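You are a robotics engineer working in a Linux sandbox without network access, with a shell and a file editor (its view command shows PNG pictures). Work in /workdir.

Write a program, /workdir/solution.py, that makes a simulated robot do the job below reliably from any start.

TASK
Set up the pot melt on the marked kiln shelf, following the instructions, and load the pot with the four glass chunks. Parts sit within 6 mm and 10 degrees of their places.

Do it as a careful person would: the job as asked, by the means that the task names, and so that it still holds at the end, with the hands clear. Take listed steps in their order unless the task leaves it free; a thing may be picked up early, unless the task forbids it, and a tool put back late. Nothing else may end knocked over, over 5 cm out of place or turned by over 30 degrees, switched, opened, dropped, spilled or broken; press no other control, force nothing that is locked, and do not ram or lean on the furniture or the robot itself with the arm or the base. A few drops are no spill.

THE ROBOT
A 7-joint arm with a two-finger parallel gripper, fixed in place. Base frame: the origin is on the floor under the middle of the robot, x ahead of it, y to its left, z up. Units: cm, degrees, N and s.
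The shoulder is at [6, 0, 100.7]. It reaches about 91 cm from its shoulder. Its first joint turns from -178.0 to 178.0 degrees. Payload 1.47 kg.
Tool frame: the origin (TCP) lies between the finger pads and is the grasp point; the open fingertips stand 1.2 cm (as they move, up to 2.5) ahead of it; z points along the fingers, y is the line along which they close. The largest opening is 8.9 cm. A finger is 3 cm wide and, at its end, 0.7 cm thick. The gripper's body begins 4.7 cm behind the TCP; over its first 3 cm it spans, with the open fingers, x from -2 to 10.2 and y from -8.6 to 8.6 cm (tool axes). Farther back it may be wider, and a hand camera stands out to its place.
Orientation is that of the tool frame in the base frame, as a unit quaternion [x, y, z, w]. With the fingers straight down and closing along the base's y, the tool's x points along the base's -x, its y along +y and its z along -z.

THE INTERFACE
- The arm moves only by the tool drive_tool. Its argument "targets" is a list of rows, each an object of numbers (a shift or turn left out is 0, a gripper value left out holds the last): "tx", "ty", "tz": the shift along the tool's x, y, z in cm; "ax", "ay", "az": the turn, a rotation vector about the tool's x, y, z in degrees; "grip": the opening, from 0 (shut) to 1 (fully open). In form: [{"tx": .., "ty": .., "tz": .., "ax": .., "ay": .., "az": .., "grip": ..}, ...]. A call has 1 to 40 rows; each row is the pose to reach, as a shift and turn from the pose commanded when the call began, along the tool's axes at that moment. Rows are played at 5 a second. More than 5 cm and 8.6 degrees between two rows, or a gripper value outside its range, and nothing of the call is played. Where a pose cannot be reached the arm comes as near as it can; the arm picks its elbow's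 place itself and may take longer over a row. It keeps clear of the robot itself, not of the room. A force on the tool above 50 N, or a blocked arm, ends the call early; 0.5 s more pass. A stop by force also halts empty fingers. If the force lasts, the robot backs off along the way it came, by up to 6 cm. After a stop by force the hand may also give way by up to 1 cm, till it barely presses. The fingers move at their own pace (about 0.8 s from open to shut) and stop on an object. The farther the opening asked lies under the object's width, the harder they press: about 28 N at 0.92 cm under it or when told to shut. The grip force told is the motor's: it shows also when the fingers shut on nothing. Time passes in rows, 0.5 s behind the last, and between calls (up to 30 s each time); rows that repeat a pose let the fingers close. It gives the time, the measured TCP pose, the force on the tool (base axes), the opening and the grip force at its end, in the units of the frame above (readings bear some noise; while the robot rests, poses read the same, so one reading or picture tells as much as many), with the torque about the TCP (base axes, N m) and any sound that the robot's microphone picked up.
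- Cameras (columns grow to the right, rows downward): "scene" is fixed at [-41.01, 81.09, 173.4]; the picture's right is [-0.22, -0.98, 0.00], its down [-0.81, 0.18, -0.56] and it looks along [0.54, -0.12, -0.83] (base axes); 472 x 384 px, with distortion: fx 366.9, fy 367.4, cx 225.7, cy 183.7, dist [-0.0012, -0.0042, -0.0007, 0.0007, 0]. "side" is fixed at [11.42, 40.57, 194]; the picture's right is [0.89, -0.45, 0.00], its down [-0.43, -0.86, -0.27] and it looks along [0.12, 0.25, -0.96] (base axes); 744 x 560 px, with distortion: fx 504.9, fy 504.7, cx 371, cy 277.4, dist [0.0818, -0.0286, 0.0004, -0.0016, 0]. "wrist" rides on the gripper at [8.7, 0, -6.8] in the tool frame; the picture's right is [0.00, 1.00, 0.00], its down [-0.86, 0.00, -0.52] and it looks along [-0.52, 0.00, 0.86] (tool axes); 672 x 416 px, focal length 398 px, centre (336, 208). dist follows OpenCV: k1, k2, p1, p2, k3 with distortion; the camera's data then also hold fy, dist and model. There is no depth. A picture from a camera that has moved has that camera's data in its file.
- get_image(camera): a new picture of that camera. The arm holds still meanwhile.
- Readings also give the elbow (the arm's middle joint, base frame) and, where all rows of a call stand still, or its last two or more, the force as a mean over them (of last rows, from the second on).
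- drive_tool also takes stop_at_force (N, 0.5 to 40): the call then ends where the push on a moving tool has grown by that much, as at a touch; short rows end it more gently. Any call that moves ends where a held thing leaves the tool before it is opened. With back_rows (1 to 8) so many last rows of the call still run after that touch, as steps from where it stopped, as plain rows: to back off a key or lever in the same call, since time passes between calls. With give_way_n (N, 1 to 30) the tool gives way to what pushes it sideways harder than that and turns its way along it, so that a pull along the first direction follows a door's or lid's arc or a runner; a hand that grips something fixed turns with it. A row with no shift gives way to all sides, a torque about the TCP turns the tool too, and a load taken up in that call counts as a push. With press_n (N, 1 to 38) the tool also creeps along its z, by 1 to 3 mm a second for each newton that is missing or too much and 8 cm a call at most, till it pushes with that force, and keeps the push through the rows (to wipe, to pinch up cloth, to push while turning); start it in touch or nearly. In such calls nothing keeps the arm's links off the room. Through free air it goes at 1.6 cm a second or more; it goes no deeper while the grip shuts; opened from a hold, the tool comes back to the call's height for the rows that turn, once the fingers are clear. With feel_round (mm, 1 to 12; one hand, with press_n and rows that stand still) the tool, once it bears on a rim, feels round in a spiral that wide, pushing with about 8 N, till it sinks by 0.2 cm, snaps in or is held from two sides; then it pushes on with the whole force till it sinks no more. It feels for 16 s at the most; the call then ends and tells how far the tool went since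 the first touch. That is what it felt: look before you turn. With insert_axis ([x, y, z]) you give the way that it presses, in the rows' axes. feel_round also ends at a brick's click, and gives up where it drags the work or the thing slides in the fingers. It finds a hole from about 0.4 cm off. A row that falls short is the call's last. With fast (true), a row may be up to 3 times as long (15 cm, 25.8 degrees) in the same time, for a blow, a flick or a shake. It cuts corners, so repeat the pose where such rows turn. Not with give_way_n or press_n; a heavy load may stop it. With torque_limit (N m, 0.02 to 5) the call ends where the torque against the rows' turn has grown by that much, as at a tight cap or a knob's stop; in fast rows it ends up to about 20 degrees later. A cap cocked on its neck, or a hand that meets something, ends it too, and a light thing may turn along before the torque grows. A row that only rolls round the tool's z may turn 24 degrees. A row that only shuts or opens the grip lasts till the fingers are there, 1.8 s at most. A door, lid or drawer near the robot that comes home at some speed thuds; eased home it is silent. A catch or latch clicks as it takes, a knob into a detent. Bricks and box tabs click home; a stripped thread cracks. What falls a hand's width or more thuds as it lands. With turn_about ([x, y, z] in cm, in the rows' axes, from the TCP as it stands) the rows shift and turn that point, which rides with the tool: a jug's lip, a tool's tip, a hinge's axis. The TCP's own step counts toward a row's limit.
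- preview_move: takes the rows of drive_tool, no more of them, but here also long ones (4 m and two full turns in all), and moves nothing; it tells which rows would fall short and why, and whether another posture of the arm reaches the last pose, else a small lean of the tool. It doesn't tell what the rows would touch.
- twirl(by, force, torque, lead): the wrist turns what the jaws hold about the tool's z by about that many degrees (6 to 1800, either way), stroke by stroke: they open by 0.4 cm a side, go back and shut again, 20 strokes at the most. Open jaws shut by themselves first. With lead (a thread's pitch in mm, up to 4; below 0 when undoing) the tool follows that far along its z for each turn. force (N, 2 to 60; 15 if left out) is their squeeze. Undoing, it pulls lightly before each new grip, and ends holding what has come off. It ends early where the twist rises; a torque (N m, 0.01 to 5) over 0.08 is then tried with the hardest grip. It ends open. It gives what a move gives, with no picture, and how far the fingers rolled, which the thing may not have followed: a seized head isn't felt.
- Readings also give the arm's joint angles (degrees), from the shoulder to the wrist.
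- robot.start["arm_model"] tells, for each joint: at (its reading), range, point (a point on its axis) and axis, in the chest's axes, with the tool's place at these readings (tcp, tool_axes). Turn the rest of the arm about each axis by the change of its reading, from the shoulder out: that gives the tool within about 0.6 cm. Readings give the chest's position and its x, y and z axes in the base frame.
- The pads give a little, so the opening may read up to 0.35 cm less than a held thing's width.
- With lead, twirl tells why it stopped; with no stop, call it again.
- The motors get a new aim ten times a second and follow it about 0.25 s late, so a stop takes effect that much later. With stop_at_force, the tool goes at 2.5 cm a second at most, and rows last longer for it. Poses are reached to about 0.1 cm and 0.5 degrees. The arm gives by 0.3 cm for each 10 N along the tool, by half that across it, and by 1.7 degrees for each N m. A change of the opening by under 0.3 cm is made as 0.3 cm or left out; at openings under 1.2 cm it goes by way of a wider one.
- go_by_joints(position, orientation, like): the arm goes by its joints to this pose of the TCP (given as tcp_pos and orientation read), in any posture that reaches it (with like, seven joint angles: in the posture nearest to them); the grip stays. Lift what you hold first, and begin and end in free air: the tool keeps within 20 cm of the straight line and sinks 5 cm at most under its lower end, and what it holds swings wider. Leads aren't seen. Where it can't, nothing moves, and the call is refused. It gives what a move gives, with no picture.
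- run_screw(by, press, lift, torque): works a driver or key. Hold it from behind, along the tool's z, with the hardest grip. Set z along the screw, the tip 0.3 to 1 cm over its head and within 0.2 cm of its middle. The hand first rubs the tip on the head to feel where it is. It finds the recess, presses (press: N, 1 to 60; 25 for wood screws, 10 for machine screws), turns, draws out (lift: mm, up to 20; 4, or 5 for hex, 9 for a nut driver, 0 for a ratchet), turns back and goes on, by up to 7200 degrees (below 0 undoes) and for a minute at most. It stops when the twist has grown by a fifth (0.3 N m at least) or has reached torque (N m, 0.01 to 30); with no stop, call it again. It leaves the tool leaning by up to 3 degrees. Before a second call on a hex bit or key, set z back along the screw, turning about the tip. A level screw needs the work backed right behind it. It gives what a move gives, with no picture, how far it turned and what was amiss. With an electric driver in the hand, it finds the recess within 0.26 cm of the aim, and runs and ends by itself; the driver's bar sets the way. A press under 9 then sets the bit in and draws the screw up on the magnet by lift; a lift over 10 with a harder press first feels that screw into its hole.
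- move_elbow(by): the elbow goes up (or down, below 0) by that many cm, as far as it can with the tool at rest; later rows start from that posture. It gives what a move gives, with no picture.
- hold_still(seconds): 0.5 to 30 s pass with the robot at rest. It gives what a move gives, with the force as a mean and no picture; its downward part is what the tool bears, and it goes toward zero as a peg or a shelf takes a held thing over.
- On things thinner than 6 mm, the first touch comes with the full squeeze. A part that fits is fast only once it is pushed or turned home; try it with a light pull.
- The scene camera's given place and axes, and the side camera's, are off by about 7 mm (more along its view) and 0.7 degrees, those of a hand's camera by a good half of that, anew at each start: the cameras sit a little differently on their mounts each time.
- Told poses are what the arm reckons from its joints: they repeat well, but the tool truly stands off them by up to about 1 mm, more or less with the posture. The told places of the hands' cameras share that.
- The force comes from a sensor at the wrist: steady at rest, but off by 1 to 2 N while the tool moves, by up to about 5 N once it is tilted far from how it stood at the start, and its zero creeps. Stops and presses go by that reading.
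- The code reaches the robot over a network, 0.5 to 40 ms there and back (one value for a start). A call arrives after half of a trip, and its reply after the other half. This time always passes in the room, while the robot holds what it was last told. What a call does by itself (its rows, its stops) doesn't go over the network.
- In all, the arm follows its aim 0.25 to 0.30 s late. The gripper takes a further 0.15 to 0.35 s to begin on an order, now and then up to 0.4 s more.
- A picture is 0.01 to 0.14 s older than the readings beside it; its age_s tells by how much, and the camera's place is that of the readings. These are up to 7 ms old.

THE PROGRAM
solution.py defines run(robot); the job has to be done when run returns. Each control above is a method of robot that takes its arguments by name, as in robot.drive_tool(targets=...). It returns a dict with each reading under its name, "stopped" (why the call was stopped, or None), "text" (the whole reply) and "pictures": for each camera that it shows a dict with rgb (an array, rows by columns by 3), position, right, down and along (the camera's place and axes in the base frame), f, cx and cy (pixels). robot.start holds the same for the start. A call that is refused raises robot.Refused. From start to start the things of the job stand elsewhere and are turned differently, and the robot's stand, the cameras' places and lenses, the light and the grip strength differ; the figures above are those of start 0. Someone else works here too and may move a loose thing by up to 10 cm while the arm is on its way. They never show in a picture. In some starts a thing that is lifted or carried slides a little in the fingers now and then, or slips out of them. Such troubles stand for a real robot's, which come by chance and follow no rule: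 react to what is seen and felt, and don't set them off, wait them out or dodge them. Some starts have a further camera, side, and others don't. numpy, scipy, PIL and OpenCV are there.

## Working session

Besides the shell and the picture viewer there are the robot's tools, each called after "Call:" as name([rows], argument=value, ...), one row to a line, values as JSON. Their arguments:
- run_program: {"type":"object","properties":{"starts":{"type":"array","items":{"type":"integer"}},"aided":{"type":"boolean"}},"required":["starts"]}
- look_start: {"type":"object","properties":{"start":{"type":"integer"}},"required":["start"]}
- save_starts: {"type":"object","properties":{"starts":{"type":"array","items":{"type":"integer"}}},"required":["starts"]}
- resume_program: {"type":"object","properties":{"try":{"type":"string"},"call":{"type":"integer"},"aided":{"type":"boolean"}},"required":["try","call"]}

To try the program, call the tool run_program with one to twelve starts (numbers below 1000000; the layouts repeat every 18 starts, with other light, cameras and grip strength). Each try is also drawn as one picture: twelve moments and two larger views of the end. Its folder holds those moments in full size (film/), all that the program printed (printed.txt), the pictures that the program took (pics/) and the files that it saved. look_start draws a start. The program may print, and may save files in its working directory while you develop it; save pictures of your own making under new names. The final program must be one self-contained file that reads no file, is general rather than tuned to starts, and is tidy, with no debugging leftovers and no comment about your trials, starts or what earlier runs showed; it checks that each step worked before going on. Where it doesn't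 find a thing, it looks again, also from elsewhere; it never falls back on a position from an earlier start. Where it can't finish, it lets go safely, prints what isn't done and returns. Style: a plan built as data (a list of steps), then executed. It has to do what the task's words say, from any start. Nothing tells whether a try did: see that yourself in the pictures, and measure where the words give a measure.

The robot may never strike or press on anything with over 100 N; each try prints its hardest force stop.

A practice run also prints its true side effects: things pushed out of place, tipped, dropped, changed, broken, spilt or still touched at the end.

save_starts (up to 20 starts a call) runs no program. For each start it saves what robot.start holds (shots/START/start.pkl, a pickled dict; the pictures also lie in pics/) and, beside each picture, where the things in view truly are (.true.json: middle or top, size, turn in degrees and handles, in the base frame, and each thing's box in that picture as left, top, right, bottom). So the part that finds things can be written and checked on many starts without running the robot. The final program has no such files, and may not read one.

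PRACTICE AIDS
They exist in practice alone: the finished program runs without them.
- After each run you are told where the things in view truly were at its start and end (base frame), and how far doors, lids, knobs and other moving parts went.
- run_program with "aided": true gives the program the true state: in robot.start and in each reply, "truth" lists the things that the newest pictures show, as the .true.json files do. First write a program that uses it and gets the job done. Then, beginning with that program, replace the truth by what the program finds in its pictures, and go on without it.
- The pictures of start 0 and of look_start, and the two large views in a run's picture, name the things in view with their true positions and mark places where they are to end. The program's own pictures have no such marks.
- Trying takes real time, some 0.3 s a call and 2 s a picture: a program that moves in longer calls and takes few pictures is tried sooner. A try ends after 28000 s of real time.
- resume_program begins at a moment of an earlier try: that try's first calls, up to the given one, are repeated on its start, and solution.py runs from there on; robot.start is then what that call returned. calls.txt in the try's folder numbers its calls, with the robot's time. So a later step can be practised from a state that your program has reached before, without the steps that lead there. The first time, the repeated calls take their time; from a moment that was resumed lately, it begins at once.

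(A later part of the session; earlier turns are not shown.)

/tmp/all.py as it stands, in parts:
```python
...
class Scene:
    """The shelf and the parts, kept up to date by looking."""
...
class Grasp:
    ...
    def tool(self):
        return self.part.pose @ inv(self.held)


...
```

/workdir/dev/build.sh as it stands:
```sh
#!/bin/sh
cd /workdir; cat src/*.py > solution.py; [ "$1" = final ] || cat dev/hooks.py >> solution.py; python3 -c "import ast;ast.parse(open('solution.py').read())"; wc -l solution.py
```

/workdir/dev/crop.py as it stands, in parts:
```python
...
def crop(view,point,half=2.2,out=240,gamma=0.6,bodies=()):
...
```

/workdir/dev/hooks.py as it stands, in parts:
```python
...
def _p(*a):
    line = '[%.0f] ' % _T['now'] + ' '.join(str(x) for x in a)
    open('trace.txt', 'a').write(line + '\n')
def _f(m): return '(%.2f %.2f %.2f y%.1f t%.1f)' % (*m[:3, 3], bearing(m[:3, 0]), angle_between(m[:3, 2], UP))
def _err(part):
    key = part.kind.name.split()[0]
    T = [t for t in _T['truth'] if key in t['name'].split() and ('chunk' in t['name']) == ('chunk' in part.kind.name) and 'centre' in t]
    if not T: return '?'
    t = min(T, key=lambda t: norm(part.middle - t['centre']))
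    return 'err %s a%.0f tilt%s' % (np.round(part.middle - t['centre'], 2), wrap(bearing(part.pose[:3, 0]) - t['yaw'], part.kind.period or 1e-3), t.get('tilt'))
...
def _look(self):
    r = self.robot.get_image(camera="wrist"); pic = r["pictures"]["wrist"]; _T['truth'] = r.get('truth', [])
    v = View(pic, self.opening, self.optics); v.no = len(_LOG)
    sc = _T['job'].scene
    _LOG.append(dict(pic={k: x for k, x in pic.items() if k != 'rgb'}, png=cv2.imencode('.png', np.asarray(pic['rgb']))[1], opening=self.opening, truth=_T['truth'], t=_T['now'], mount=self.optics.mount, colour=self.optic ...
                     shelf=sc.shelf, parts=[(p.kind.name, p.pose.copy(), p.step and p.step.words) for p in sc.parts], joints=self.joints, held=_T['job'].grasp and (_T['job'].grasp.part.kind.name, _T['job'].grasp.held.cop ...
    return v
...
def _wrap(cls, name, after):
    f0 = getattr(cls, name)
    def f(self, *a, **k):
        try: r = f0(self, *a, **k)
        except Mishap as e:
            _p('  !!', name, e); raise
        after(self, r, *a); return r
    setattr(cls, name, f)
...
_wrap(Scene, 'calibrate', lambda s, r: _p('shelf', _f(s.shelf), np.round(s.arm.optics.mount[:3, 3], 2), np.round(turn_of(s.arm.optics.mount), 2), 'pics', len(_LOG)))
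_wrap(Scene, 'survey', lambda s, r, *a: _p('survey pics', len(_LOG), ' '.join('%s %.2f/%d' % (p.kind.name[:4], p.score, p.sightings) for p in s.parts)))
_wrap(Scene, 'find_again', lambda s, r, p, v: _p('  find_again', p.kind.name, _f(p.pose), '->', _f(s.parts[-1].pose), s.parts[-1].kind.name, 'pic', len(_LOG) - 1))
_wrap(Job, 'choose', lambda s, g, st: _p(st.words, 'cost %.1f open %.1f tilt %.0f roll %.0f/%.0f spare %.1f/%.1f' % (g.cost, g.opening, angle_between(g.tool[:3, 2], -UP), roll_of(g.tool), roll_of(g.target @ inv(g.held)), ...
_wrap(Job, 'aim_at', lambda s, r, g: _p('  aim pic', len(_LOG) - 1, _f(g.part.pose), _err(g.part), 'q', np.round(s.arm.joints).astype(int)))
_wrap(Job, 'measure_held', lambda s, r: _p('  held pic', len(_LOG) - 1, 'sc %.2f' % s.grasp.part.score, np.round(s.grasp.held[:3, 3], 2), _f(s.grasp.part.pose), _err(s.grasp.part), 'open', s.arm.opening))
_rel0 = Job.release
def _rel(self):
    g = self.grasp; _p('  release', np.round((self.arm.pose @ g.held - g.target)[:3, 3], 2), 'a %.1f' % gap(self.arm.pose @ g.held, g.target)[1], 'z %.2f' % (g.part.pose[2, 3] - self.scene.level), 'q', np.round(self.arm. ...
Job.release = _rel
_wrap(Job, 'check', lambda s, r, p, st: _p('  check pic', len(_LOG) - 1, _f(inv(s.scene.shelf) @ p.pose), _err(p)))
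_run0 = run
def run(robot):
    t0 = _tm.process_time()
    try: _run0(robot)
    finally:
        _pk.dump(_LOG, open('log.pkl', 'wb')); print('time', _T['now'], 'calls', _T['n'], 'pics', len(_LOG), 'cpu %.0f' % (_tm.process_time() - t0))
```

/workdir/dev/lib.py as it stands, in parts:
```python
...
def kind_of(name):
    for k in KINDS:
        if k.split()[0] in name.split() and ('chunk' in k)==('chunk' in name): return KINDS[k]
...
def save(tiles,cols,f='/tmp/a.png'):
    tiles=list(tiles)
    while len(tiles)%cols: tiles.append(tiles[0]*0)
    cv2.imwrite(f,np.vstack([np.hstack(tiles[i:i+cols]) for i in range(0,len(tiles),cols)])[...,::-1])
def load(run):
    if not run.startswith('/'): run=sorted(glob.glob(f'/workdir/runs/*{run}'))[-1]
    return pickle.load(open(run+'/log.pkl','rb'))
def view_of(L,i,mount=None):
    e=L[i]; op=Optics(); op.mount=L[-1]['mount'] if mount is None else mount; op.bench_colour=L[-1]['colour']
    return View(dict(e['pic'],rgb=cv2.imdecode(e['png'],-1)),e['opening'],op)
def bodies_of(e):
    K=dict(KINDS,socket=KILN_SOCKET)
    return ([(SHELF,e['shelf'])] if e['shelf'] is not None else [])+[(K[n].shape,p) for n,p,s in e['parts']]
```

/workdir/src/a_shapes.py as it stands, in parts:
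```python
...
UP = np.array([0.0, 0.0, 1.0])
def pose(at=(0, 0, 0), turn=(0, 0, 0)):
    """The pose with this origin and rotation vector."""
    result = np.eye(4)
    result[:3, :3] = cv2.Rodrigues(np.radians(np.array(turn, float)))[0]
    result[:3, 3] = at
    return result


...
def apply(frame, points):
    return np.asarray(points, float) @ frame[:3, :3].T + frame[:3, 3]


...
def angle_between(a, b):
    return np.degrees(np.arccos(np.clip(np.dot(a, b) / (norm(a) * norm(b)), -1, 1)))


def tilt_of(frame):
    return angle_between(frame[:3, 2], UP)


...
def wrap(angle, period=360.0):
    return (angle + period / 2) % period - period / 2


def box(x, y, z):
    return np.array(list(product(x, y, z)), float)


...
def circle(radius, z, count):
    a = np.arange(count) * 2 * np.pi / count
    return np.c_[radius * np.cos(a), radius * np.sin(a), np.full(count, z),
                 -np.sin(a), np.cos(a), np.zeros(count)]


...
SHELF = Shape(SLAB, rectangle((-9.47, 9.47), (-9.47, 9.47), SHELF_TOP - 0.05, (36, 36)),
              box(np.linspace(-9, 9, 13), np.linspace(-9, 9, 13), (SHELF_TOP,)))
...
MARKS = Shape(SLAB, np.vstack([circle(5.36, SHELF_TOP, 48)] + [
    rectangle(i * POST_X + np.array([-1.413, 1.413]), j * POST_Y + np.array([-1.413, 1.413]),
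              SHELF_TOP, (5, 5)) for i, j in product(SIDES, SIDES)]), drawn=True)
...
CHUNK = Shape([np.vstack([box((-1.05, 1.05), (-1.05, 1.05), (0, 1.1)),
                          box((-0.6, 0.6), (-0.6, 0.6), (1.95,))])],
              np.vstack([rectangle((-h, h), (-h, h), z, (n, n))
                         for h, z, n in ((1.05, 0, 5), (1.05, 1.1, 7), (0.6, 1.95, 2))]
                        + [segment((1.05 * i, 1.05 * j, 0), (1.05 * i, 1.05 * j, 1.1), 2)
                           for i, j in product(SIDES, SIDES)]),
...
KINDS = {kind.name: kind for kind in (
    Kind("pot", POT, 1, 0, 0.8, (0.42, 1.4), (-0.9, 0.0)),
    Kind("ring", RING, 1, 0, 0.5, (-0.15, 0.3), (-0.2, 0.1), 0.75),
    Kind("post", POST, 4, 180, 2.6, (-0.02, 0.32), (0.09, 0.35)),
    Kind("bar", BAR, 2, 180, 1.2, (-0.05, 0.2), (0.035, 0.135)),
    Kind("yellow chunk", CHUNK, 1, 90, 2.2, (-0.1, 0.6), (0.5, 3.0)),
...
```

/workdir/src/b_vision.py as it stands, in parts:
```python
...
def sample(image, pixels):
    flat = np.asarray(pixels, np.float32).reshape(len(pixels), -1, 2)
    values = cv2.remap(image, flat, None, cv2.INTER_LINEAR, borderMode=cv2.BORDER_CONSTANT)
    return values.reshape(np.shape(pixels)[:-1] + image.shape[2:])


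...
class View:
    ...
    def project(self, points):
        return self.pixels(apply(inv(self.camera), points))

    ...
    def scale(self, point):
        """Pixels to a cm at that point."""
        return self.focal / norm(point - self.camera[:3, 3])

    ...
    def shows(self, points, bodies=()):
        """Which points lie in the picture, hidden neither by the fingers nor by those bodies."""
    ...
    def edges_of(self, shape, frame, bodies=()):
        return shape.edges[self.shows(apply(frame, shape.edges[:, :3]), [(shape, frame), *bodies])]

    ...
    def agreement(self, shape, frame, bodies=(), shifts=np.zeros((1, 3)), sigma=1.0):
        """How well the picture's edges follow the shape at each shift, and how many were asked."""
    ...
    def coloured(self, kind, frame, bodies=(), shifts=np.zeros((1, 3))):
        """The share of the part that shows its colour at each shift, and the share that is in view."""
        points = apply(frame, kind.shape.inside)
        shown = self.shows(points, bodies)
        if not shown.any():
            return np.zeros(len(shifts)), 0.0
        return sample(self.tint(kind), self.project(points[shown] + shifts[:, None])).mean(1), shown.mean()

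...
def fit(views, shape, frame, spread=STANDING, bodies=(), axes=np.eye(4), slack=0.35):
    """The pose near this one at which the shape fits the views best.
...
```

```bash
cd /workdir && python3 - <<'EOF'
s=open('dev/hooks.py').read()
s=s.replace("_T['job'].grasp","_T['job'].handler.grasp")
s=s.replace("_wrap(Scene, 'survey', lambda s, r, *a:","_wrap(Scene, 'survey', lambda s, r, *a:")
s=s.replace("_wrap(Scene, 'find_again', lambda s, r, p, v: _p('  find_again', p.kind.name, _f(p.pose), '->', _f(s.parts[-1].pose), s.parts[-1].kind.name, 'pic', len(_LOG) - 1))",
 "_wrap(Scene, 'find_again', lambda s, r, p, *v: _p('  FIND_AGAIN', p.kind.name, _f(p.pose), '->', _f(s.parts[-1].pose), s.parts[-1].kind.name, 'sc %.2f' % s.parts[-1].score, _err(s.parts[-1]), 'pic', len(_LOG) - 1))")
s=s.replace("_wrap(Job, 'choose', lambda s, g, st: _p(st.words, 'cost %.1f open %.1f tilt %.0f roll","_wrap(Handler, 'choose', lambda s, g, *a: _p(g.part.kind.name, 'cost %.1f open %.1f tilt %.0f/%.0f roll")
s=s.replace("angle_between(g.tool[:3, 2], -UP), roll_of","angle_between(g.tool[:3, 2], -UP), 180 - tilt_of(g.target @ inv(g.held)), roll_of")
for n in ('aim_at','measure_held'): s=s.replace("_wrap(Job, '%s'"%n,"_wrap(Handler, '%s'"%n)
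s=s.replace("Job.release","Handler.release")
s=s.replace("'z %.2f' % (g.part.pose[2, 3] - self.scene.level)","'z %.2f' % ((self.arm.pose @ g.held)[2, 3] - self.scene.level)")
s=s.replace("_f(inv(s.scene.shelf) @ p.pose), _err(p)))","_f(inv(s.scene.shelf) @ p.pose), _err(p), 'sc %.2f' % p.score))\n_wrap(Job, 'inspect', lambda s, r: _p('INSPECT pic', len(_LOG) - 1, ' '.join('%s %.2f' % (p.kind.name[:4], p.score) for p in s.scene.parts if p.step)))\n"
"""_ss0 = Scene.shelf_score
def _ss(self, views, frame):
    r = _ss0(self, views, frame); _p('  shelf score %.2f' % r); return r
Scene.shelf_score = _ss
_print0 = print
def print(*a): _p('PRINT', *a); _print0(*a)
def _verdict(robot):
    T = {}
    for cam in ('scene', 'wrist'):
        for t in robot.get_image(camera=cam).get('truth', []):
            if 'centre' in t: T[(t['name'], tuple(t['centre']))] = t
    T = list(T.values()); sh = [t for t in T if 'shelf' in t['name']]
    if not sh: return
    S = inv(pose(sh[0]['centre'], (0, 0, sh[0]['yaw']))); out = []
    for t in T:
        n = t['name']; c = apply(S, t['centre']); a = np.abs(c[:2]); y = abs(wrap(t['yaw'] - sh[0]['yaw'], 180))
        if 'chunk' in n: out.append('%s(%.1f %.1f %.1f a%.0f t%d)' % (n[:2], c[0], c[1], c[2] - 7.7, wrap(y, 90), t['tilt']))
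        for k, p, z, rnd in (('ring', (0, 0), 1.8, 1), ('post', (7.2, 2.9), 3.2, 0), ('bar', (0, 2.9), 5.5, 0), ('pot', (0, 0), 8.3, 1)):
            if k in n.split(): out.append('%s %.2f%s' % (k, norm(np.r_[a - p, c[2] - z]), '' if rnd or y < 1.5 else '/%.0f' % y))
    _p('VERDICT', *out)
""")
s=s.replace("    try: _run0(robot)\n","    try: _run0(robot); _verdict(robot)\n")
open('dev/hooks.py','w').write(s)
EOF
cat > dev/tr.sh <<'EOF'
#!/bin/sh
# tr.sh RUN : the notable lines of each trace
for d in /workdir/runs/$1*; do echo "== $(basename $d)"; grep -E "PRINT|SLIP|FIND|INSPECT|VERDICT|stopped: [^t]|SOUND" $d/trace.txt | grep -v "PRINT time" | cut -c1-260; done
EOF
chmod +x dev/tr.sh; dev/build.sh
```

```text
1718 solution.py
```

Call:
run_program(starts=[7,8,9], aided=true)

```text
start 7: the program ran to its end; ended at 568 s after 342 calls; force stops 0; side effects: none; picture: runs/014_start7/film.png
truly, at the start (base frame, cm): marked kiln shelf middle [51.4, 40.4, 69.2], turned -39.0 degrees; steel ring middle [28.5, 44.9, 69.6], turned -38.0 degrees; notched kiln post middle [17.5, 49.6, 71.0], turned -22.0 degrees; notched kiln post middle [14.1, 63.8, 71.0], turned -21.0 degrees; notched kiln post middle [27.7, 57.1, 71.0], turned -60.0 degrees; notched kiln post middle [24.8, 65.6, 71.0], turned -69.0 degrees; ceramic bar middle [59.6, 28.8, 69.1], turned 40.0 degrees; ceramic bar middle [62.9, 23.8, 69.1], turned 47.0 degrees; clay melt pot middle [72.8, 21.1, 71.3], turned -54.0 degrees; blue glass chunk middle [57.1, 11.1, 69.5], turned -76.0 degrees; white glass chunk middle [63.1, 8.8, 69.4], turned -28.0 degrees; green glass chunk middle [63.3, 15.8, 69.5], turned -46.0 degrees; yellow glass chunk middle [45.0, 20.5, 69.5], turned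 30.0 degrees
truly, at the end (base frame, cm): marked kiln shelf middle [51.4, 40.4, 69.2], turned -39.0 degrees; steel ring middle [51.4, 40.4, 71.0], turned -62.0 degrees; notched kiln post middle [47.7, 47.2, 72.4], turned -39.0 degrees; notched kiln post middle [44.0, 42.7, 72.4], turned -39.0 degrees; notched kiln post middle [58.9, 38.1, 72.4], turned -39.0 degrees; notched kiln post middle [55.2, 33.7, 72.4], turned -39.0 degrees; ceramic bar middle [49.7, 38.2, 74.7], turned -39.0 degrees; ceramic bar middle [53.2, 42.7, 74.7], turned -39.0 degrees; clay melt pot middle [51.6, 40.5, 77.5], turned -62.0 degrees; blue glass chunk middle [53.8, 40.8, 76.9], turned -34.0 degrees; white glass chunk middle [50.6, 42.5, 76.8], turned 56.0 degrees; green glass chunk middle [51.8, 38.2, 76.9], turned -32.0 degrees; yellow glass chunk middle [50.0, 40.1, 76.9], turned 146.0 degrees; glass kiln plug middle [45.9, 59.8, 79.5], turned -45.0 degrees; leaflet middle [76.4, 48.1, 81.8], turned -45.0 degrees; glass rod middle [56.1, 82.6, 86.8], turned -45.0 degrees
truly, parts that move: program dial turns from 0 (shut) to 240 (open) degrees: 0 at the start, 0 to 0 on the way, 0 at the end; kiln power switch turns from 0 (shut) to 24 (open) degrees: 0 at the start, 0 to 0 on the way, 0 at the end
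The pot melt is set up and loaded.
time 566.9 calls 235 pics 94 cpu 66

start 8: the program ran to its end; ended at 691 s after 396 calls; force stops 0; side effects: none; picture: runs/014_start8/film.png
truly, at the start (base frame, cm): marked kiln shelf middle [47.5, 44.5, 69.2], turned -47.0 degrees; steel ring middle [30.9, 54.7, 69.6], turned -40.0 degrees; notched kiln post middle [18.4, 55.5, 71.0], turned -29.0 degrees; notched kiln post middle [12.7, 59.0, 71.0], turned -52.0 degrees; notched kiln post middle [20.2, 62.1, 71.0], turned -15.0 degrees; notched kiln post middle [19.9, 70.2, 71.0], turned -78.0 degrees; ceramic bar middle [58.1, 37.8, 69.1], turned -134.0 degrees; ceramic bar middle [61.0, 34.7, 69.1], turned 52.0 degrees; clay melt pot middle [73.5, 27.5, 71.3], turned -82.0 degrees; blue glass chunk middle [63.5, 20.0, 69.5], turned -52.0 degrees; white glass chunk middle [54.3, 20.9, 69.4], turned -54.0 degrees; green glass chunk middle [59.7, 23.0, 69.5], turned -14.0 degrees; yellow glass chunk middle [49.9, 26.1, 69.5], turned 68.0 degrees; glass kiln plug middle [45.9, 66.8, 79.5], turned -45.0 degrees
truly, at the end (base frame, cm): marked kiln shelf middle [47.5, 44.5, 69.2], turned -47.0 degrees; steel ring middle [47.6, 44.5, 71.0], turned -102.0 degrees; notched kiln post middle [54.6, 41.2, 72.4], turned -47.0 degrees; notched kiln post middle [40.6, 47.8, 72.4], turned -47.0 degrees; notched kiln post middle [44.8, 51.7, 72.4], turned -47.0 degrees; notched kiln post middle [50.3, 37.2, 72.4], turned -47.0 degrees; ceramic bar middle [45.6, 42.4, 74.7], turned -48.0 degrees; ceramic bar middle [49.8, 46.3, 74.7], turned 133.0 degrees; clay melt pot middle [47.7, 44.4, 77.5], turned -101.0 degrees; blue glass chunk middle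 [49.4, 43.5, 76.9], turned 39.0 degrees; white glass chunk middle [47.1, 46.7, 76.8], turned -66.0 degrees; green glass chunk middle [47.2, 42.5, 76.9], turned -49.0 degrees; yellow glass chunk middle [45.6, 44.1, 76.9], turned -137.0 degrees; glass kiln plug middle [45.9, 66.8, 79.5], turned -45.0 degrees; leaflet middle [77.6, 60.6, 81.8], turned -50.0 degrees; glass rod middle [56.1, 89.7, 86.8], turned -45.0 degrees
truly, parts that move: program dial turns from 0 (shut) to 240 (open) degrees: 0 at the start, 0 to 0 on the way, 0 at the end; kiln power switch turns from 0 (shut) to 24 (open) degrees: 0 at the start, 0 to 0 on the way, 0 at the end
Putting the green chunk in the pot: the green chunk was not seen in its place.
Putting the blue chunk in the pot: the blue chunk was not seen in its place.
The pot melt is set up and loaded.
time 690.2 calls 263 pics 120 cpu 101

start 9: the program ran to its end; ended at 759 s after 418 calls; force stops 0; side effects: none; picture: runs/014_start9/film.png
truly, at the start (base frame, cm): marked kiln shelf middle [47.9, 42.0, 69.2], turned -46.0 degrees; steel ring middle [24.2, 48.7, 69.6], turned -7.0 degrees; notched kiln post middle [14.5, 54.7, 71.0], turned -53.0 degrees; notched kiln post middle [9.1, 57.6, 71.0], turned -17.0 degrees; notched kiln post middle [32.4, 59.6, 71.0], turned -13.0 degrees; notched kiln post middle [28.9, 67.4, 71.0], turned -20.0 degrees; ceramic bar middle [55.1, 32.5, 69.1], turned 45.0 degrees; ceramic bar middle [55.3, 26.4, 69.1], turned 42.0 degrees; clay melt pot middle [66.3, 24.4, 71.3], turned 31.0 degrees; blue glass chunk middle [52.1, 13.3, 69.5], turned -32.0 degrees; white glass chunk middle [61.5, 13.8, 69.4], turned -83.0 degrees; green glass chunk middle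 [58.1, 17.4, 69.5], turned -42.0 degrees; yellow glass chunk middle [39.4, 31.2, 69.5], turned -139.0 degrees
truly, at the end (base frame, cm): marked kiln shelf middle [47.9, 42.0, 69.2], turned -46.0 degrees; steel ring middle [47.9, 42.0, 71.0], turned -23.0 degrees; notched kiln post middle [55.1, 38.8, 72.4], turned 134.0 degrees; notched kiln post middle [40.9, 45.3, 72.4], turned -46.0 degrees; notched kiln post middle [45.0, 49.2, 72.4], turned -46.0 degrees; notched kiln post middle [50.8, 34.9, 72.4], turned -46.0 degrees; ceramic bar middle [45.8, 40.1, 74.7], turned 134.0 degrees; ceramic bar middle [49.9, 44.1, 74.7], turned 134.0 degrees; clay melt pot middle [47.9, 41.9, 77.5], turned 15.0 degrees; blue glass chunk middle [49.2, 42.1, 76.9], turned 47.0 degrees; white glass chunk middle [47.3, 44.1, 76.8], turned -49.0 degrees; green glass chunk middle [49.1, 39.3, 77.0], turned 151.0 degrees; yellow glass chunk middle [46.2, 41.7, 76.9], turned -40.0 degrees; glass kiln plug middle [42.4, 63.3, 79.5], turned -45.0 degrees; leaflet middle [69.8, 59.6, 81.8], turned -45.0 degrees; glass rod middle [52.5, 86.2, 86.8], turned -45.0 degrees
truly, parts that move: program dial turns from 0 (shut) to 240 (open) degrees: 0 at the start, 0 to 0 on the way, 0 at the end; kiln power switch turns from 0 (shut) to 24 (open) degrees: 0 at the start, 0 to 0 on the way, 0 at the end
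Putting the green chunk in the pot: a blue chunk was not where it had been.
Putting the green chunk in the pot: a blue chunk was not where it had been.
Putting the green chunk in the pot: a blue chunk was not where it had been.
Putting the blue chunk in the pot: the blue chunk was not seen in its place.
The pot melt is set up and loaded.
time 758.3 calls 276 pics 129 cpu 122
```

```bash
cd /workdir && dev/tr.sh 014; for s in 7 8 9; do grep -A9 "chunk cost" runs/014_start$s/trace.txt | grep -E "cost|release|check|held" | cut -c1-150; done
```

```text
== 014_start7
[567] INSPECT pic 93 pot 0.82 ring 0.82 post 0.61 post 0.66 post 0.66 post 0.67 bar 0.69 bar 0.66 yell 0.53 gree 0.52 blue 0.32 whit 0.68
[567] PRINT The pot melt is set up and loaded.
[567] VERDICT ring 0.00 post 0.07 post 0.03 post 0.08 post 0.09 bar 0.14 bar 0.05 pot 0.22 bl(1.6 1.8 0.0 a5 t0) wh(-1.9 1.1 -0.1 a-5 t0) gr(1.7 -1.5 0.0 a7 t0) ye(-0.9 -1.1 0.0 a5 t0)
== 014_start8
[541]   FIND_AGAIN green chunk (47.07 42.66 75.91 y30.0 t0.0) -> (47.37 42.55 75.91 y47.2 t0.0) green chunk sc 0.41 err [ 0.07  0.05 -0.01] a2 tilt0 pic 87
[541] PRINT Putting the green chunk in the pot: the green chunk was not seen in its place.
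[553] INSPECT pic 90 pot 0.83 ring 0.73 post 0.69 post 0.71 post 0.63 post 0.72 bar 0.72 yell 0.55 bar 0.73
[668]   FIND_AGAIN blue chunk (49.11 43.44 75.91 y40.0 t0.0) -> (49.47 43.60 75.91 y38.7 t0.0) blue chunk sc 0.24 err [ 0.07  0.1  -0.01] a-0 tilt0 pic 113
[668] PRINT Putting the blue chunk in the pot: the blue chunk was not seen in its place.
[680] INSPECT pic 116 pot 0.82 ring 0.72 post 0.68 post 0.73 post 0.66 post 0.70 bar 0.76 yell 0.55 whit 0.66 bar 0.74 gree 0.63
[690] INSPECT pic 119 pot 0.82 ring 0.78 post 0.67 post 0.70 post 0.69 post 0.73 bar 0.74 yell 0.54 whit 0.66 bar 0.72 gree 0.58 blue 0.42
[690] PRINT The pot melt is set up and loaded.
[690] VERDICT ring 0.10 post 0.07 post 0.13 post 0.10 post 0.06 bar 0.25 bar 0.25 pot 0.22 bl(2.0 0.7 0.0 a-4 t0) wh(-1.9 1.2 -0.1 a19 t0) gr(1.3 -1.6 0.0 a2 t0) ye(-1.0 -1.7 0.0 a0 t0)
== 014_start9
[533]   FIND_AGAIN blue chunk (52.13 13.27 68.47 y59.4 t0.0) -> (52.06 13.29 68.47 y59.3 t0.0) blue chunk sc 0.79 err [-0.04 -0.01 -0.06] a1 tilt0 pic 83
[533] PRINT Putting the green chunk in the pot: a blue chunk was not where it had been.
[552]   FIND_AGAIN blue chunk (52.06 13.29 68.47 y59.3 t0.0) -> (52.08 13.29 68.47 y58.5 t0.0) blue chunk sc 0.79 err [-0.02 -0.01 -0.06] a1 tilt0 pic 88
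[552] PRINT Putting the green chunk in the pot: a blue chunk was not where it had been.
[572]   FIND_AGAIN blue chunk (52.08 13.29 68.47 y58.5 t0.0) -> (52.08 13.30 68.47 y59.5 t0.0) blue chunk sc 0.78 err [-0.02 -0.   -0.06] a2 tilt0 pic 93
[572] PRINT Putting the green chunk in the pot: a blue chunk was not where it had been.
[736]   FIND_AGAIN blue chunk (49.39 42.47 75.87 y40.0 t0.0) -> (49.15 42.22 75.87 y44.8 t0.0) blue chunk sc 0.50 err [-0.05  0.12 -0.06] a-2 tilt0 pic 122
[736] PRINT Putting the blue chunk in the pot: the blue chunk was not seen in its place.
[748] INSPECT pic 125 pot 0.83 ring 0.65 post 0.69 post 0.71 post 0.72 post 0.68 bar 0.74 yell 0.65 gree 0.36 whit 0.61 bar 0.70
[758] INSPECT pic 128 pot 0.81 ring 0.65 post 0.64 post 0.71 post 0.72 post 0.72 bar 0.70 yell 0.65 gree 0.37 whit 0.65 bar 0.72 blue 0.40
[758] PRINT The pot melt is set up and loaded.
[758] VERDICT ring 0.00 post 0.12 post 0.16 post 0.02 post 0.10 bar 0.12 bar 0.12 pot 0.10 bl(0.8 1.0 0.0 a-3 t0) wh(-1.9 1.0 -0.1 a3 t0) gr(2.8 -1.0 0.1 a17 t101) ye(-1.0 -1.4 0.0 a6 t0)
[398] yellow chunk cost 7.7 open 4.2 tilt 24/26 roll -2/-97 spare 37.4/5.5
[414]   held pic 70 sc 0.42 [-0.25  0.    4.08] (45.08 20.37 70.88 y29.2 t0.2) err [ 0.08 -0.14 -0.54] a-1 tilt1 open 2.12
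[425]   held pic 71 sc 0.70 [-0.26  0.    4.08] (49.96 40.40 80.81 y140.7 t10.0) err [ 0.17 -0.17 -0.43] a-1 tilt11 open 2.12
[429]   release [0.06 0.06 0.01] a 0.2 z 8.21 q [  42   51  -13   69   30   80 -117]
[440]   check pic 72 (-0.53 -0.98 7.40 y102.8 t0.0) err [ 0.4  -0.29  0.02] a8 tilt0 sc 0.50
[444] green chunk cost 10.9 open 4.2 tilt 0/10 roll -28/-10 spare 11.9/12.1
[463]   held pic 76 sc 0.63 [-0.87 -0.    3.57] (63.71 15.86 70.77 y40.7 t0.4) err [ 0.3  -0.03 -0.76] a2 tilt0 open 2.19
[468]   held pic 77 sc 0.66 [-0.86 -0.01  3.6 ] (51.89 38.65 82.31 y50.8 t10.0) err [ 0.36  0.06 -0.83] a2 tilt10 open 2.19
[472]   release [ 0.03  0.   -0.04] a 0.5 z 9.76 q [ 54  35 -13  95  -4  49  -5]
[480]   check pic 78 (1.76 -1.65 7.40 y83.3 t0.0) err [ 0.07 -0.26  0.02] a-14 tilt0 sc 0.37
[483] white chunk cost 11.1 open 4.2 tilt 16/19 roll 36/-7 spare 20.2/16.9
[501]   held pic 82 sc 0.58 [ 0.23 -0.    3.33] (63.23 8.73 71.50 y61.2 t0.1) err [ 0.13 -0.07  0.08] a-1 tilt0 open 2.19
[508]   held pic 83 sc 0.64 [ 0.22 -0.    3.29] (51.57 42.21 82.40 y141.1 t9.8) err [ 0.1  -0.09  0.06] a-1 tilt10 open 2.19
[513]   release [0.1  0.06 0.02] a 0.4 z 9.82 q [ 36  30   4 107  21  30 -26]
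[520]   check pic 84 (-1.81 1.02 7.40 y89.9 t0.0) err [ 0.18 -0.24  0.12] a-5 tilt0 sc 0.65
[523] blue chunk cost 10.6 open 4.2 tilt 16/19 roll 0/-11 spare 26.9/18.0
[541]   held pic 88 sc 0.64 [0.05 0.   3.49] (57.04 10.79 71.38 y101.7 t4.0) err [ 0.01 -0.29 -0.15] a-2 tilt3 open 2.12
[546]   held pic 89 sc 0.56 [0.06 0.01 3.52] (53.58 40.70 82.33 y140.9 t9.9) err [ 0.25 -0.19 -0.11] a-2 tilt16 open 2.07
[550]   release [ 0.    0.06 -0.02] a 0.4 z 9.78 q [ 51  28 -10 115  -7  16  -3]
[558]   check pic 90 (1.36 1.66 7.40 y95.6 t0.0) err [-0.16 -0.04  0.02] a1 tilt0 sc 0.26
[439] yellow chunk cost 8.0 open 4.2 tilt 24/26 roll 54/-84 spare 26.5/7.9
[456]   held pic 74 sc 0.70 [0.16 0.   3.29] (49.96 26.25 71.73 y67.8 t0.4) err [0.06 0.04 0.3 ] a2 tilt0 open 2.11
[468]   held pic 75 sc 0.69 [0.12 0.03 3.36] (45.92 44.51 80.61 y-136.6 t9.8) err [0.04 0.02 0.28] a0 tilt13 open 2.08
[472]   release [-0.02 -0.07 -0.07] a 0.4 z 8.93 q [ -2  68  66  80 -36  73 -71]
[482]   check pic 76 (-0.73 -1.65 7.40 y90.2 t0.0) err [ 0.15 -0.03 -0.01] a2 tilt0 sc 0.43
[488] green chunk cost 11.3 open 4.2 tilt 16/19 roll 40/92 spare 19.3/7.0
[506]   held pic 80 sc 0.59 [ 0.2  -0.    3.29] (59.70 23.08 71.53 y-13.4 t0.2) err [-0.    0.08  0.  ] a-0 tilt0 open 2.16
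[511]   held pic 81 sc 0.64 [ 0.19 -0.01  3.33] (47.75 42.55 82.19 y-47.0 t9.9) err [-0.03  0.07 -0.05] a0 tilt10 open 2.16
[516]   release [-0.01  0.01 -0.09] a 0.1 z 9.71 q [ 54  45  -2  76 -13  71 103]
[541]   !! check the green chunk was not seen in its place
[557] white chunk cost 10.7 open 4.2 tilt 16/19 roll -11/6 spare 26.6/17.9
[573]   held pic 94 sc 0.49 [ 0.28 -0.    3.27] (54.34 20.78 71.59 y32.5 t0.2) err [-0.07 -0.02  0.06] a-3 tilt0 open 2.28
[579]   held pic 95 sc 0.55 [ 0.33 -0.02  3.2 ] (47.88 46.17 82.34 y43.2 t9.8) err [-0.01 -0.05  0.2 ] a-2 tilt10 open 2.28
[583]   release [-0.02 -0.02 -0.06] a 0.4 z 10.14 q [ 43  29   3 110  18  26 -11]
[590]   check pic 96 (-1.81 1.28 7.40 y70.6 t0.0) err [ 0.15 -0.04  0.09] a-0 tilt0 sc 0.62
[593] blue chunk cost 11.1 open 4.2 tilt 16/19 roll 69/2 spare 13.6/17.5
[612]   held pic 100 sc 0.67 [ 0.12 -0.    3.19] (63.64 19.98 71.51 y36.5 t3.7) err [ 0.07  0.03 -0.02] a0 tilt0 open 2.21
[620]   held pic 101 sc 0.65 [ 0.09 -0.01  3.2 ] (49.54 44.31 82.31 y133.5 t10.5) err [ 0.12  0.04 -0.03] a-1 tilt11 open 2.21
[624]   release [-0.01 -0.03 -0.03] a 0.4 z 10.17 q [ 54  28  -7 112 -22  22  22]
[668]   !! check the blue chunk was not seen in its place
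[474] yellow chunk cost 7.8 open 4.2 tilt 24/26 roll 8/-87 spare 36.0/9.1
[491]   held pic 76 sc 0.55 [ 0.09 -0.01  3.59] (39.30 31.32 71.44 y37.1 t0.1) err [-0.1   0.02  0.01] a-3 tilt0 open 2.26
[501]   held pic 77 sc 0.68 [ 0.2  -0.04  3.5 ] (45.87 42.05 80.71 y133.4 t10.1) err [-0.1   0.06  0.07] a-3 tilt10 open 2.26
[505]   release [ 0.03  0.02 -0.04] a 0.3 z 8.56 q [  6  52  43  84 -10  66 -87]
[515]   check pic 78 (-0.86 -1.31 7.40 y94.7 t0.0) err [ 0.06  0.15 -0.06] a1 tilt0 sc 0.62
[581] green chunk cost 11.1 open 4.2 tilt 16/19 roll 60/90 spare 20.7/8.9
[599]   held pic 97 sc 0.54 [ 0.21 -0.01  3.37] (57.99 17.46 71.41 y48.8 t0.3) err [-0.11  0.15 -0.12] a-0 tilt0 open 2.15
[604]   held pic 98 sc 0.62 [ 0.21 -0.01  3.38] (47.84 40.13 82.30 y43.5 t10.1) err [-0.14  0.15 -0.14] a-0 tilt11 open 2.15
[608]   release [ 0.   -0.03 -0.01] a 0.4 z 9.79 q [ 34  43  22  83 -31  72 111]
[618]   check pic 99 (3.01 -0.87 7.40 y101.0 t0.0) err [ 0.27 -0.04 -0.16] a-6 tilt101 sc 0.50
[622] white chunk cost 10.9 open 4.2 tilt 16/19 roll 11/3 spare 22.3/19.4
[639]   held pic 103 sc 0.45 [ 0.25 -0.    3.33] (61.33 13.89 71.41 y2.8 t0.1) err [-0.16 -0.01 -0.02] a-3 tilt0 open 2.29
[645]   held pic 104 sc 0.50 [ 0.33 -0.01  3.28] (47.94 43.80 82.29 y44.0 t9.9) err [-0.04 -0.02  0.05] a-1 tilt9 open 2.26
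[650]   release [-0.03 -0.01 -0.  ] a 0.1 z 9.80 q [  6  34  40 114 -23  25  15]
[657]   check pic 105 (-1.94 1.03 7.40 y80.6 t0.0) err [0.01 0.04 0.04] a-7 tilt0 sc 0.33
[660] blue chunk cost 10.7 open 4.2 tilt 16/19 roll 48/-1 spare 28.8/19.3
[679]   held pic 109 sc 0.64 [ 0.2 -0.   3.5] (52.06 13.24 71.29 y57.9 t0.3) err [-0.03  0.03 -0.23] a1 tilt0 open 2.18
[685]   held pic 110 sc 0.50 [0.24 0.   3.47] (49.72 41.91 82.32 y133.4 t10.2) err [-0.    0.03 -0.22] a0 tilt10 open 2.18
[690]   release [ 0.02 -0.04 -0.02] a 0.5 z 9.78 q [ -3  44  58 108 -68  49  46]
[736]   !! check the blue chunk was not seen in its place
```

```bash
cd /workdir/dev && python3 - <<'EOF'
from crop import *
for run in ('014_start7','014_start8'):
    L=load(run); last=None
    for i,e in enumerate(L):
        s=[(t['name'][-3:],t['centre'][:2]) for t in e['truth'] if ('pot' in t['name'] or 'bar' in t['name']) and t['centre'][2] in (77.5,74.7)]
        if len(s)==3 and s!=last: print(run,i,s); last=s
tiles=[]
for run,i,n in (('014_start9',79,'blue'),('014_start9',84,'blue'),('014_start8',82,'green'),('014_start8',102,'blue'),('014_start9',111,'blue'),('014_start7',90,'blue'),('014_start9',99,'green'),('014_start7',76,'green')):
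    L=load(run); v=view_of(L,i); t=[t for t in L[i]['truth'] if n in t['name']][0]
    f=pose(np.array(t['centre'])-UP,(0,0,t['yaw']))
    im=crop(v,t['centre'],4,300,bodies=[(CHUNK,f)]); k=KINDS[n+' chunk']
    print(run,i,n,'edges %.2f %.2f'%(v.agreement(CHUNK,f)[0][0],v.agreement(CHUNK,f,sigma=2.5)[0][0]),v.coloured(k,f),'scale %.0f'%v.scale(f[:3,3]))
    tiles.append(im)
save(tiles,4)
EOF
```

```text
014_start7 66 [('bar', [49.7, 38.2]), ('bar', [53.2, 42.7]), ('pot', [51.6, 40.5])]
014_start8 70 [('bar', [45.6, 42.4]), ('bar', [49.8, 46.3]), ('pot', [47.7, 44.4])]
014_start9 79 blue edges 0.73 0.58 (array([0.316], dtype=float32), np.float64(1.0)) scale 10
014_start9 84 blue edges 0.75 0.58 (array([0.306], dtype=float32), np.float64(1.0)) scale 10
014_start8 82 green edges 0.56 0.51 (array([0.414], dtype=float32), np.float64(1.0)) scale 15
014_start8 102 blue edges 0.57 0.57 (array([0.259], dtype=float32), np.float64(1.0)) scale 15
014_start9 111 blue edges 0.54 0.50 (array([0.167], dtype=float32), np.float64(1.0)) scale 15
014_start7 90 blue edges 0.61 0.59 (array([0.355], dtype=float32), np.float64(1.0)) scale 14
014_start9 99 green edges 0.21 0.30 (array([0.84], dtype=float32), np.float64(1.0)) scale 15
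014_start7 76 green edges 0.51 0.47 (array([0.779], dtype=float32), np.float64(1.0)) scale 28
```

View /tmp/a.png

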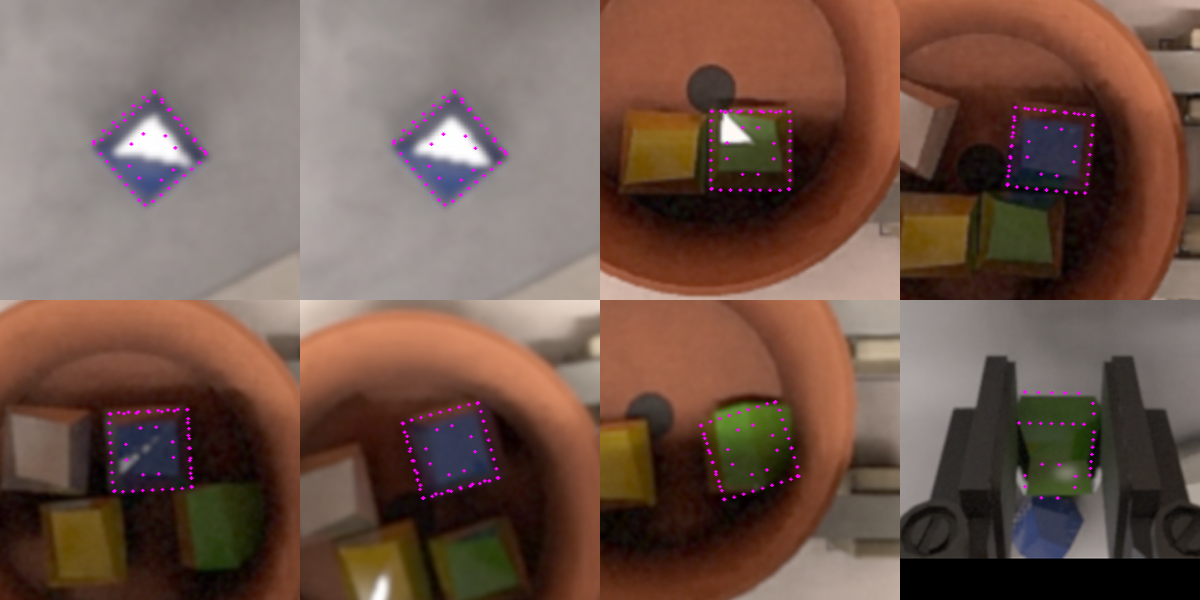

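```bash
cd /workdir/dev && cat > t_col.py <<'EOF'
from lib import *
import collections
D=collections.defaultdict(list)
P=box((-.55,0,.55),(-.55,0,.55),(0.0,0.5))
for run in sorted(glob.glob('/workdir/runs/01[04]_*')+glob.glob('/workdir/runs/009_*')):
    L=load(run)
    for i,e in enumerate(L):
        if i<5: continue
        v=None
        for t in e['truth']:
            if 'chunk' in t['name'] or ('pot' in t['name'] and t['centre'][2]==77.5):
                z=t['centre'][2]; where='bench' if z<69.7 else 'pot' if 76.6<z<77.6 else 'hand'
                if where=='bench' and i%3: continue
                v=v or view_of(L,i); pts=P+t['centre']
                if 'pot' in t['name']:
                    if any('chunk' in u['name'] and u['centre'][2]>72 for u in e['truth']) or e['held']: continue
                    pts=np.vstack([circle(r,-1.6,12)[:,:3] for r in (1.5,3)])+t['centre']
                B=[b for b in bodies_of(e) if b[0] is not CHUNK]
                sh=v.shows(pts,B)
                if sh.mean()<.5: continue
                u=v.project(pts[sh]); c=sample(v.colour,u)-v.optics.bench_colour
                D[(t['name'].split()[0],where)].append(np.c_[c,c[:,1]-c[:,0],sample(v.signal,u)[:,0]])
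pickle.dump(dict(D),open('/tmp/col.pkl','wb'))
for k in sorted(D):
    a=np.vstack(D[k]); print(k,len(D[k]),*[n+str(np.percentile(a[:,j],[2,15,50,85,98]).round(2)) for j,n in enumerate(('red','yel','sal','lum'))])
EOF
python3 t_col.py | sed 's/  */ /g'
```

```text
('blue', 'bench') 90 red[-0.63 -0.48 -0.31 -0.13 -0.05] yel[-0.85 -0.76 -0.64 -0.32 -0.04] sal[-0.39 -0.34 -0.29 -0.18 0.05] lum[ 18.59 36.49 57.8 94. 245.57]
('blue', 'hand') 6 red[-0.37 -0.27 -0.15 -0.03 0.08] yel[-0.68 -0.63 -0.41 -0.16 -0.03] sal[-0.61 -0.32 -0.25 -0.14 -0.01] lum[ 1.68 3.74 10.44 31.59 46.04]
('blue', 'pot') 36 red[-0.56 -0.4 -0.19 0.1 0.28] yel[-0.79 -0.73 -0.56 -0.38 -0.16] sal[-0.72 -0.56 -0.35 -0.26 0.17] lum[ 6.45 15.5 28.25 59.46 81.4 ]
('clay', 'pot') 40 red[0.59 0.62 0.64 0.68 0.74] yel[0.28 0.38 0.41 0.43 0.47] sal[-0.45 -0.29 -0.23 -0.2 -0.14] lum[ 14.38 45.36 76.65 91.25 107.86]
('green', 'bench') 99 red[-0.64 -0.58 -0.53 -0.41 -0.18] yel[0.3 0.79 1.1 1.28 1.42] sal[0.49 1.19 1.63 1.85 2.04] lum[18.93 38.75 57.54 71.09 92.52]
('green', 'hand') 8 red[-0.57 -0.5 -0.37 -0.14 -0.04] yel[0.06 0.33 0.73 1.04 1.31] sal[0.12 0.5 1.1 1.53 1.77] lum[ 1.3 9.67 19.78 31.32 41.18]
('green', 'pot') 59 red[-0.59 -0.53 -0.33 -0.12 0.12] yel[-0.38 0.56 0.9 1.29 1.49] sal[-0.23 0.7 1.23 1.8 2.06] lum[ 3.72 12.74 29.07 54.86 112.56]
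('white', 'bench') 88 red[-0.02 -0. 0.01 0.03 0.07] yel[0.02 0.05 0.06 0.08 0.12] sal[0.03 0.04 0.05 0.06 0.07] lum[ 55.3 105.66 149.93 184.16 215.38]
('white', 'hand') 8 red[0.02 0.05 0.08 0.1 0.11] yel[0.06 0.09 0.12 0.14 0.16] sal[-0. 0.02 0.04 0.06 0.08] lum[ 3.7 29.32 38.15 72.69 112.74]
('white', 'pot') 44 red[-0.03 0.03 0.09 0.23 0.36] yel[0. 0.06 0.09 0.17 0.23] sal[-0.17 -0.07 -0. 0.04 0.05] lum[ 19.11 42.53 84.27 151.96 207.9 ]
('yellow', 'bench') 86 red[-0.02 0.11 0.15 0.19 0.24] yel[0.09 0.6 1.41 1.81 2.28] sal[0.06 0.49 1.24 1.67 2.13] lum[ 42.32 82.45 115.93 150.11 239.69]
('yellow', 'hand') 8 red[-0.03 0.14 0.18 0.21 0.23] yel[0.04 0.57 1.13 1.87 2.26] sal[0.05 0.38 0.91 1.71 2.04] lum[ 11.24 28.92 62.18 112.86 239.23]
('yellow', 'pot') 66 red[-0.48 0.16 0.22 0.33 0.51] yel[0.12 0.77 1.16 1.63 1.93] sal[0.03 0.47 0.93 1.49 1.77] lum[ 10.52 31.23 54.97 110.83 144.61]
```

```bash
cd /workdir/dev && grep -h "shelf score" ../runs/014*/trace.txt | awk '{printf "%s ",$4}'; echo; cat > t_shelf.py <<'EOF'
from lib import *
for run in sys.argv[1:]:
    L=load(run); print(run)
    for i,e in enumerate(L):
        if not e['held'] or 'chunk' in e['held'][0]: continue
        v=view_of(L,i); S=e['shelf']; hp=v.tool@e['held'][1]
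        if norm((hp-S)[:2,3])>9 or not L[i+1]['held']: continue
        k=KINDS[e['held'][0]]
        B=[(s,f) for s,f in bodies_of(e)[1:] if s is not k.shape or norm(f[:3,3]-S[:3,3])<10]+[(k.shape,hp)]
        t=[t for t in e['truth'] if 'shelf' in t['name']][0]; T=np.array(t['centre'])
        f1=fit([v],SHELF,S,(.3,.3,.002,.01,.01,1),B,slack=.2); f2=fit([v],MARKS,S,(.3,.3,.002,.01,.01,1),B,slack=.2)
        c=apply(hp,k.shape.middle); tp=min((u for u in e['truth'] if kind_of(u['name']) is k),key=lambda u:norm(c-u['centre']))
        print(i,k.name,'old',(S[:2,3]-T[:2]).round(2),'outline',(f1[:2,3]-T[:2]).round(2),len(v.edges_of(SHELF,S,B)),'marks',(f2[:2,3]-T[:2]).round(2),len(v.edges_of(MARKS,S,B)),'part',(c-tp['centre']).round(2)[:2],'tcp',(v.tool[:2,3]).round(1))
EOF
python3 t_shelf.py 014_start7 014_start8
```

```text
0.93 0.90 0.88 0.89 0.93 0.86 0.85 0.79 0.87 0.69 0.83 0.86 0.80 0.98 0.95 0.94 0.96 0.95 0.95 0.96 0.84 0.89 0.90 0.86 0.86 0.92 0.86 0.86 0.95 0.91 0.94 0.90 0.93 0.93 0.87 0.79 0.90 0.88 0.82 0.81 0.82 0.82 
014_start7
15 ring old [ 0.14 -0.07] outline [ 0.13 -0.06] 29 marks [ 0.1 -0.1] 110 part [ 0.16 -0.07] tcp [54.5 36.3]
22 post old [ 0.14 -0.07] outline [ 0.15 -0.05] 47 marks [ 0.15 -0.08] 57 part [ 0.21 -0.08] tcp [47.8 47.1]
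29 post old [ 0.14 -0.07] outline [ 0.13 -0.1 ] 49 marks [ 0.1  -0.12] 54 part [ 0.1  -0.05] tcp [59.  38.1]
36 post old [ 0.14 -0.07] outline [ 0.16 -0.01] 45 marks [ 0.14 -0.07] 39 part [ 0.14 -0.09] tcp [44.  42.6]
43 post old [ 0.14 -0.07] outline [ 0.19 -0.05] 42 marks [ 0.14 -0.08] 35 part [ 0.17 -0.07] tcp [55.3 33.6]
50 bar old [ 0.14 -0.07] outline [ 0.16 -0.05] 71 marks [ 0.14 -0.06] 21 part [ 0.22 -0.09] tcp [52.4 43.6]
57 bar old [ 0.14 -0.07] outline [0.09 0.03] 87 marks [0.1  0.02] 22 part [0.11 0.06] tcp [48.5 39.2]
64 pot old [ 0.14 -0.07] outline [ 0.16 -0.02] 41 marks [ 0.15 -0.07] 47 part [0.18 0.01] tcp [48.2 43.4]
014_start8
19 ring old [ 0.05 -0.03] outline [ 0.02 -0.  ] 31 marks [ 0.03 -0.04] 95 part [-0.02 -0.  ] tcp [51.1 40.8]
26 post old [ 0.05 -0.03] outline [ 0.06 -0.02] 46 marks [ 0.05 -0.05] 55 part [-0.01  0.01] tcp [44.8 51.7]
33 post old [ 0.05 -0.03] outline [ 0.05 -0.01] 47 marks [ 0.03 -0.03] 54 part [0.02 0.03] tcp [54.6 41.3]
40 post old [ 0.05 -0.03] outline [0.06 0.03] 43 marks [ 0.04 -0.02] 36 part [-0.04  0.05] tcp [40.6 47.8]
47 post old [ 0.05 -0.03] outline [0.06 0.01] 60 marks [ 0.07 -0.  ] 31 part [0.1  0.04] tcp [50.8 36.8]
54 bar old [ 0.05 -0.03] outline [ 0.08 -0.01] 64 marks [ 0.07 -0.03] 21 part [0.01 0.13] tcp [49.8 46.4]
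61 bar old [ 0.05 -0.03] outline [ 0.06 -0.02] 72 marks [ 0.06 -0.02] 30 part [-0.04  0.07] tcp [43.3 44.9]
68 pot old [ 0.05 -0.03] outline [0.15 0.05] 54 marks [ 0.1  -0.02] 46 part [0.09 0.1 ] tcp [43.8 46.9]
```

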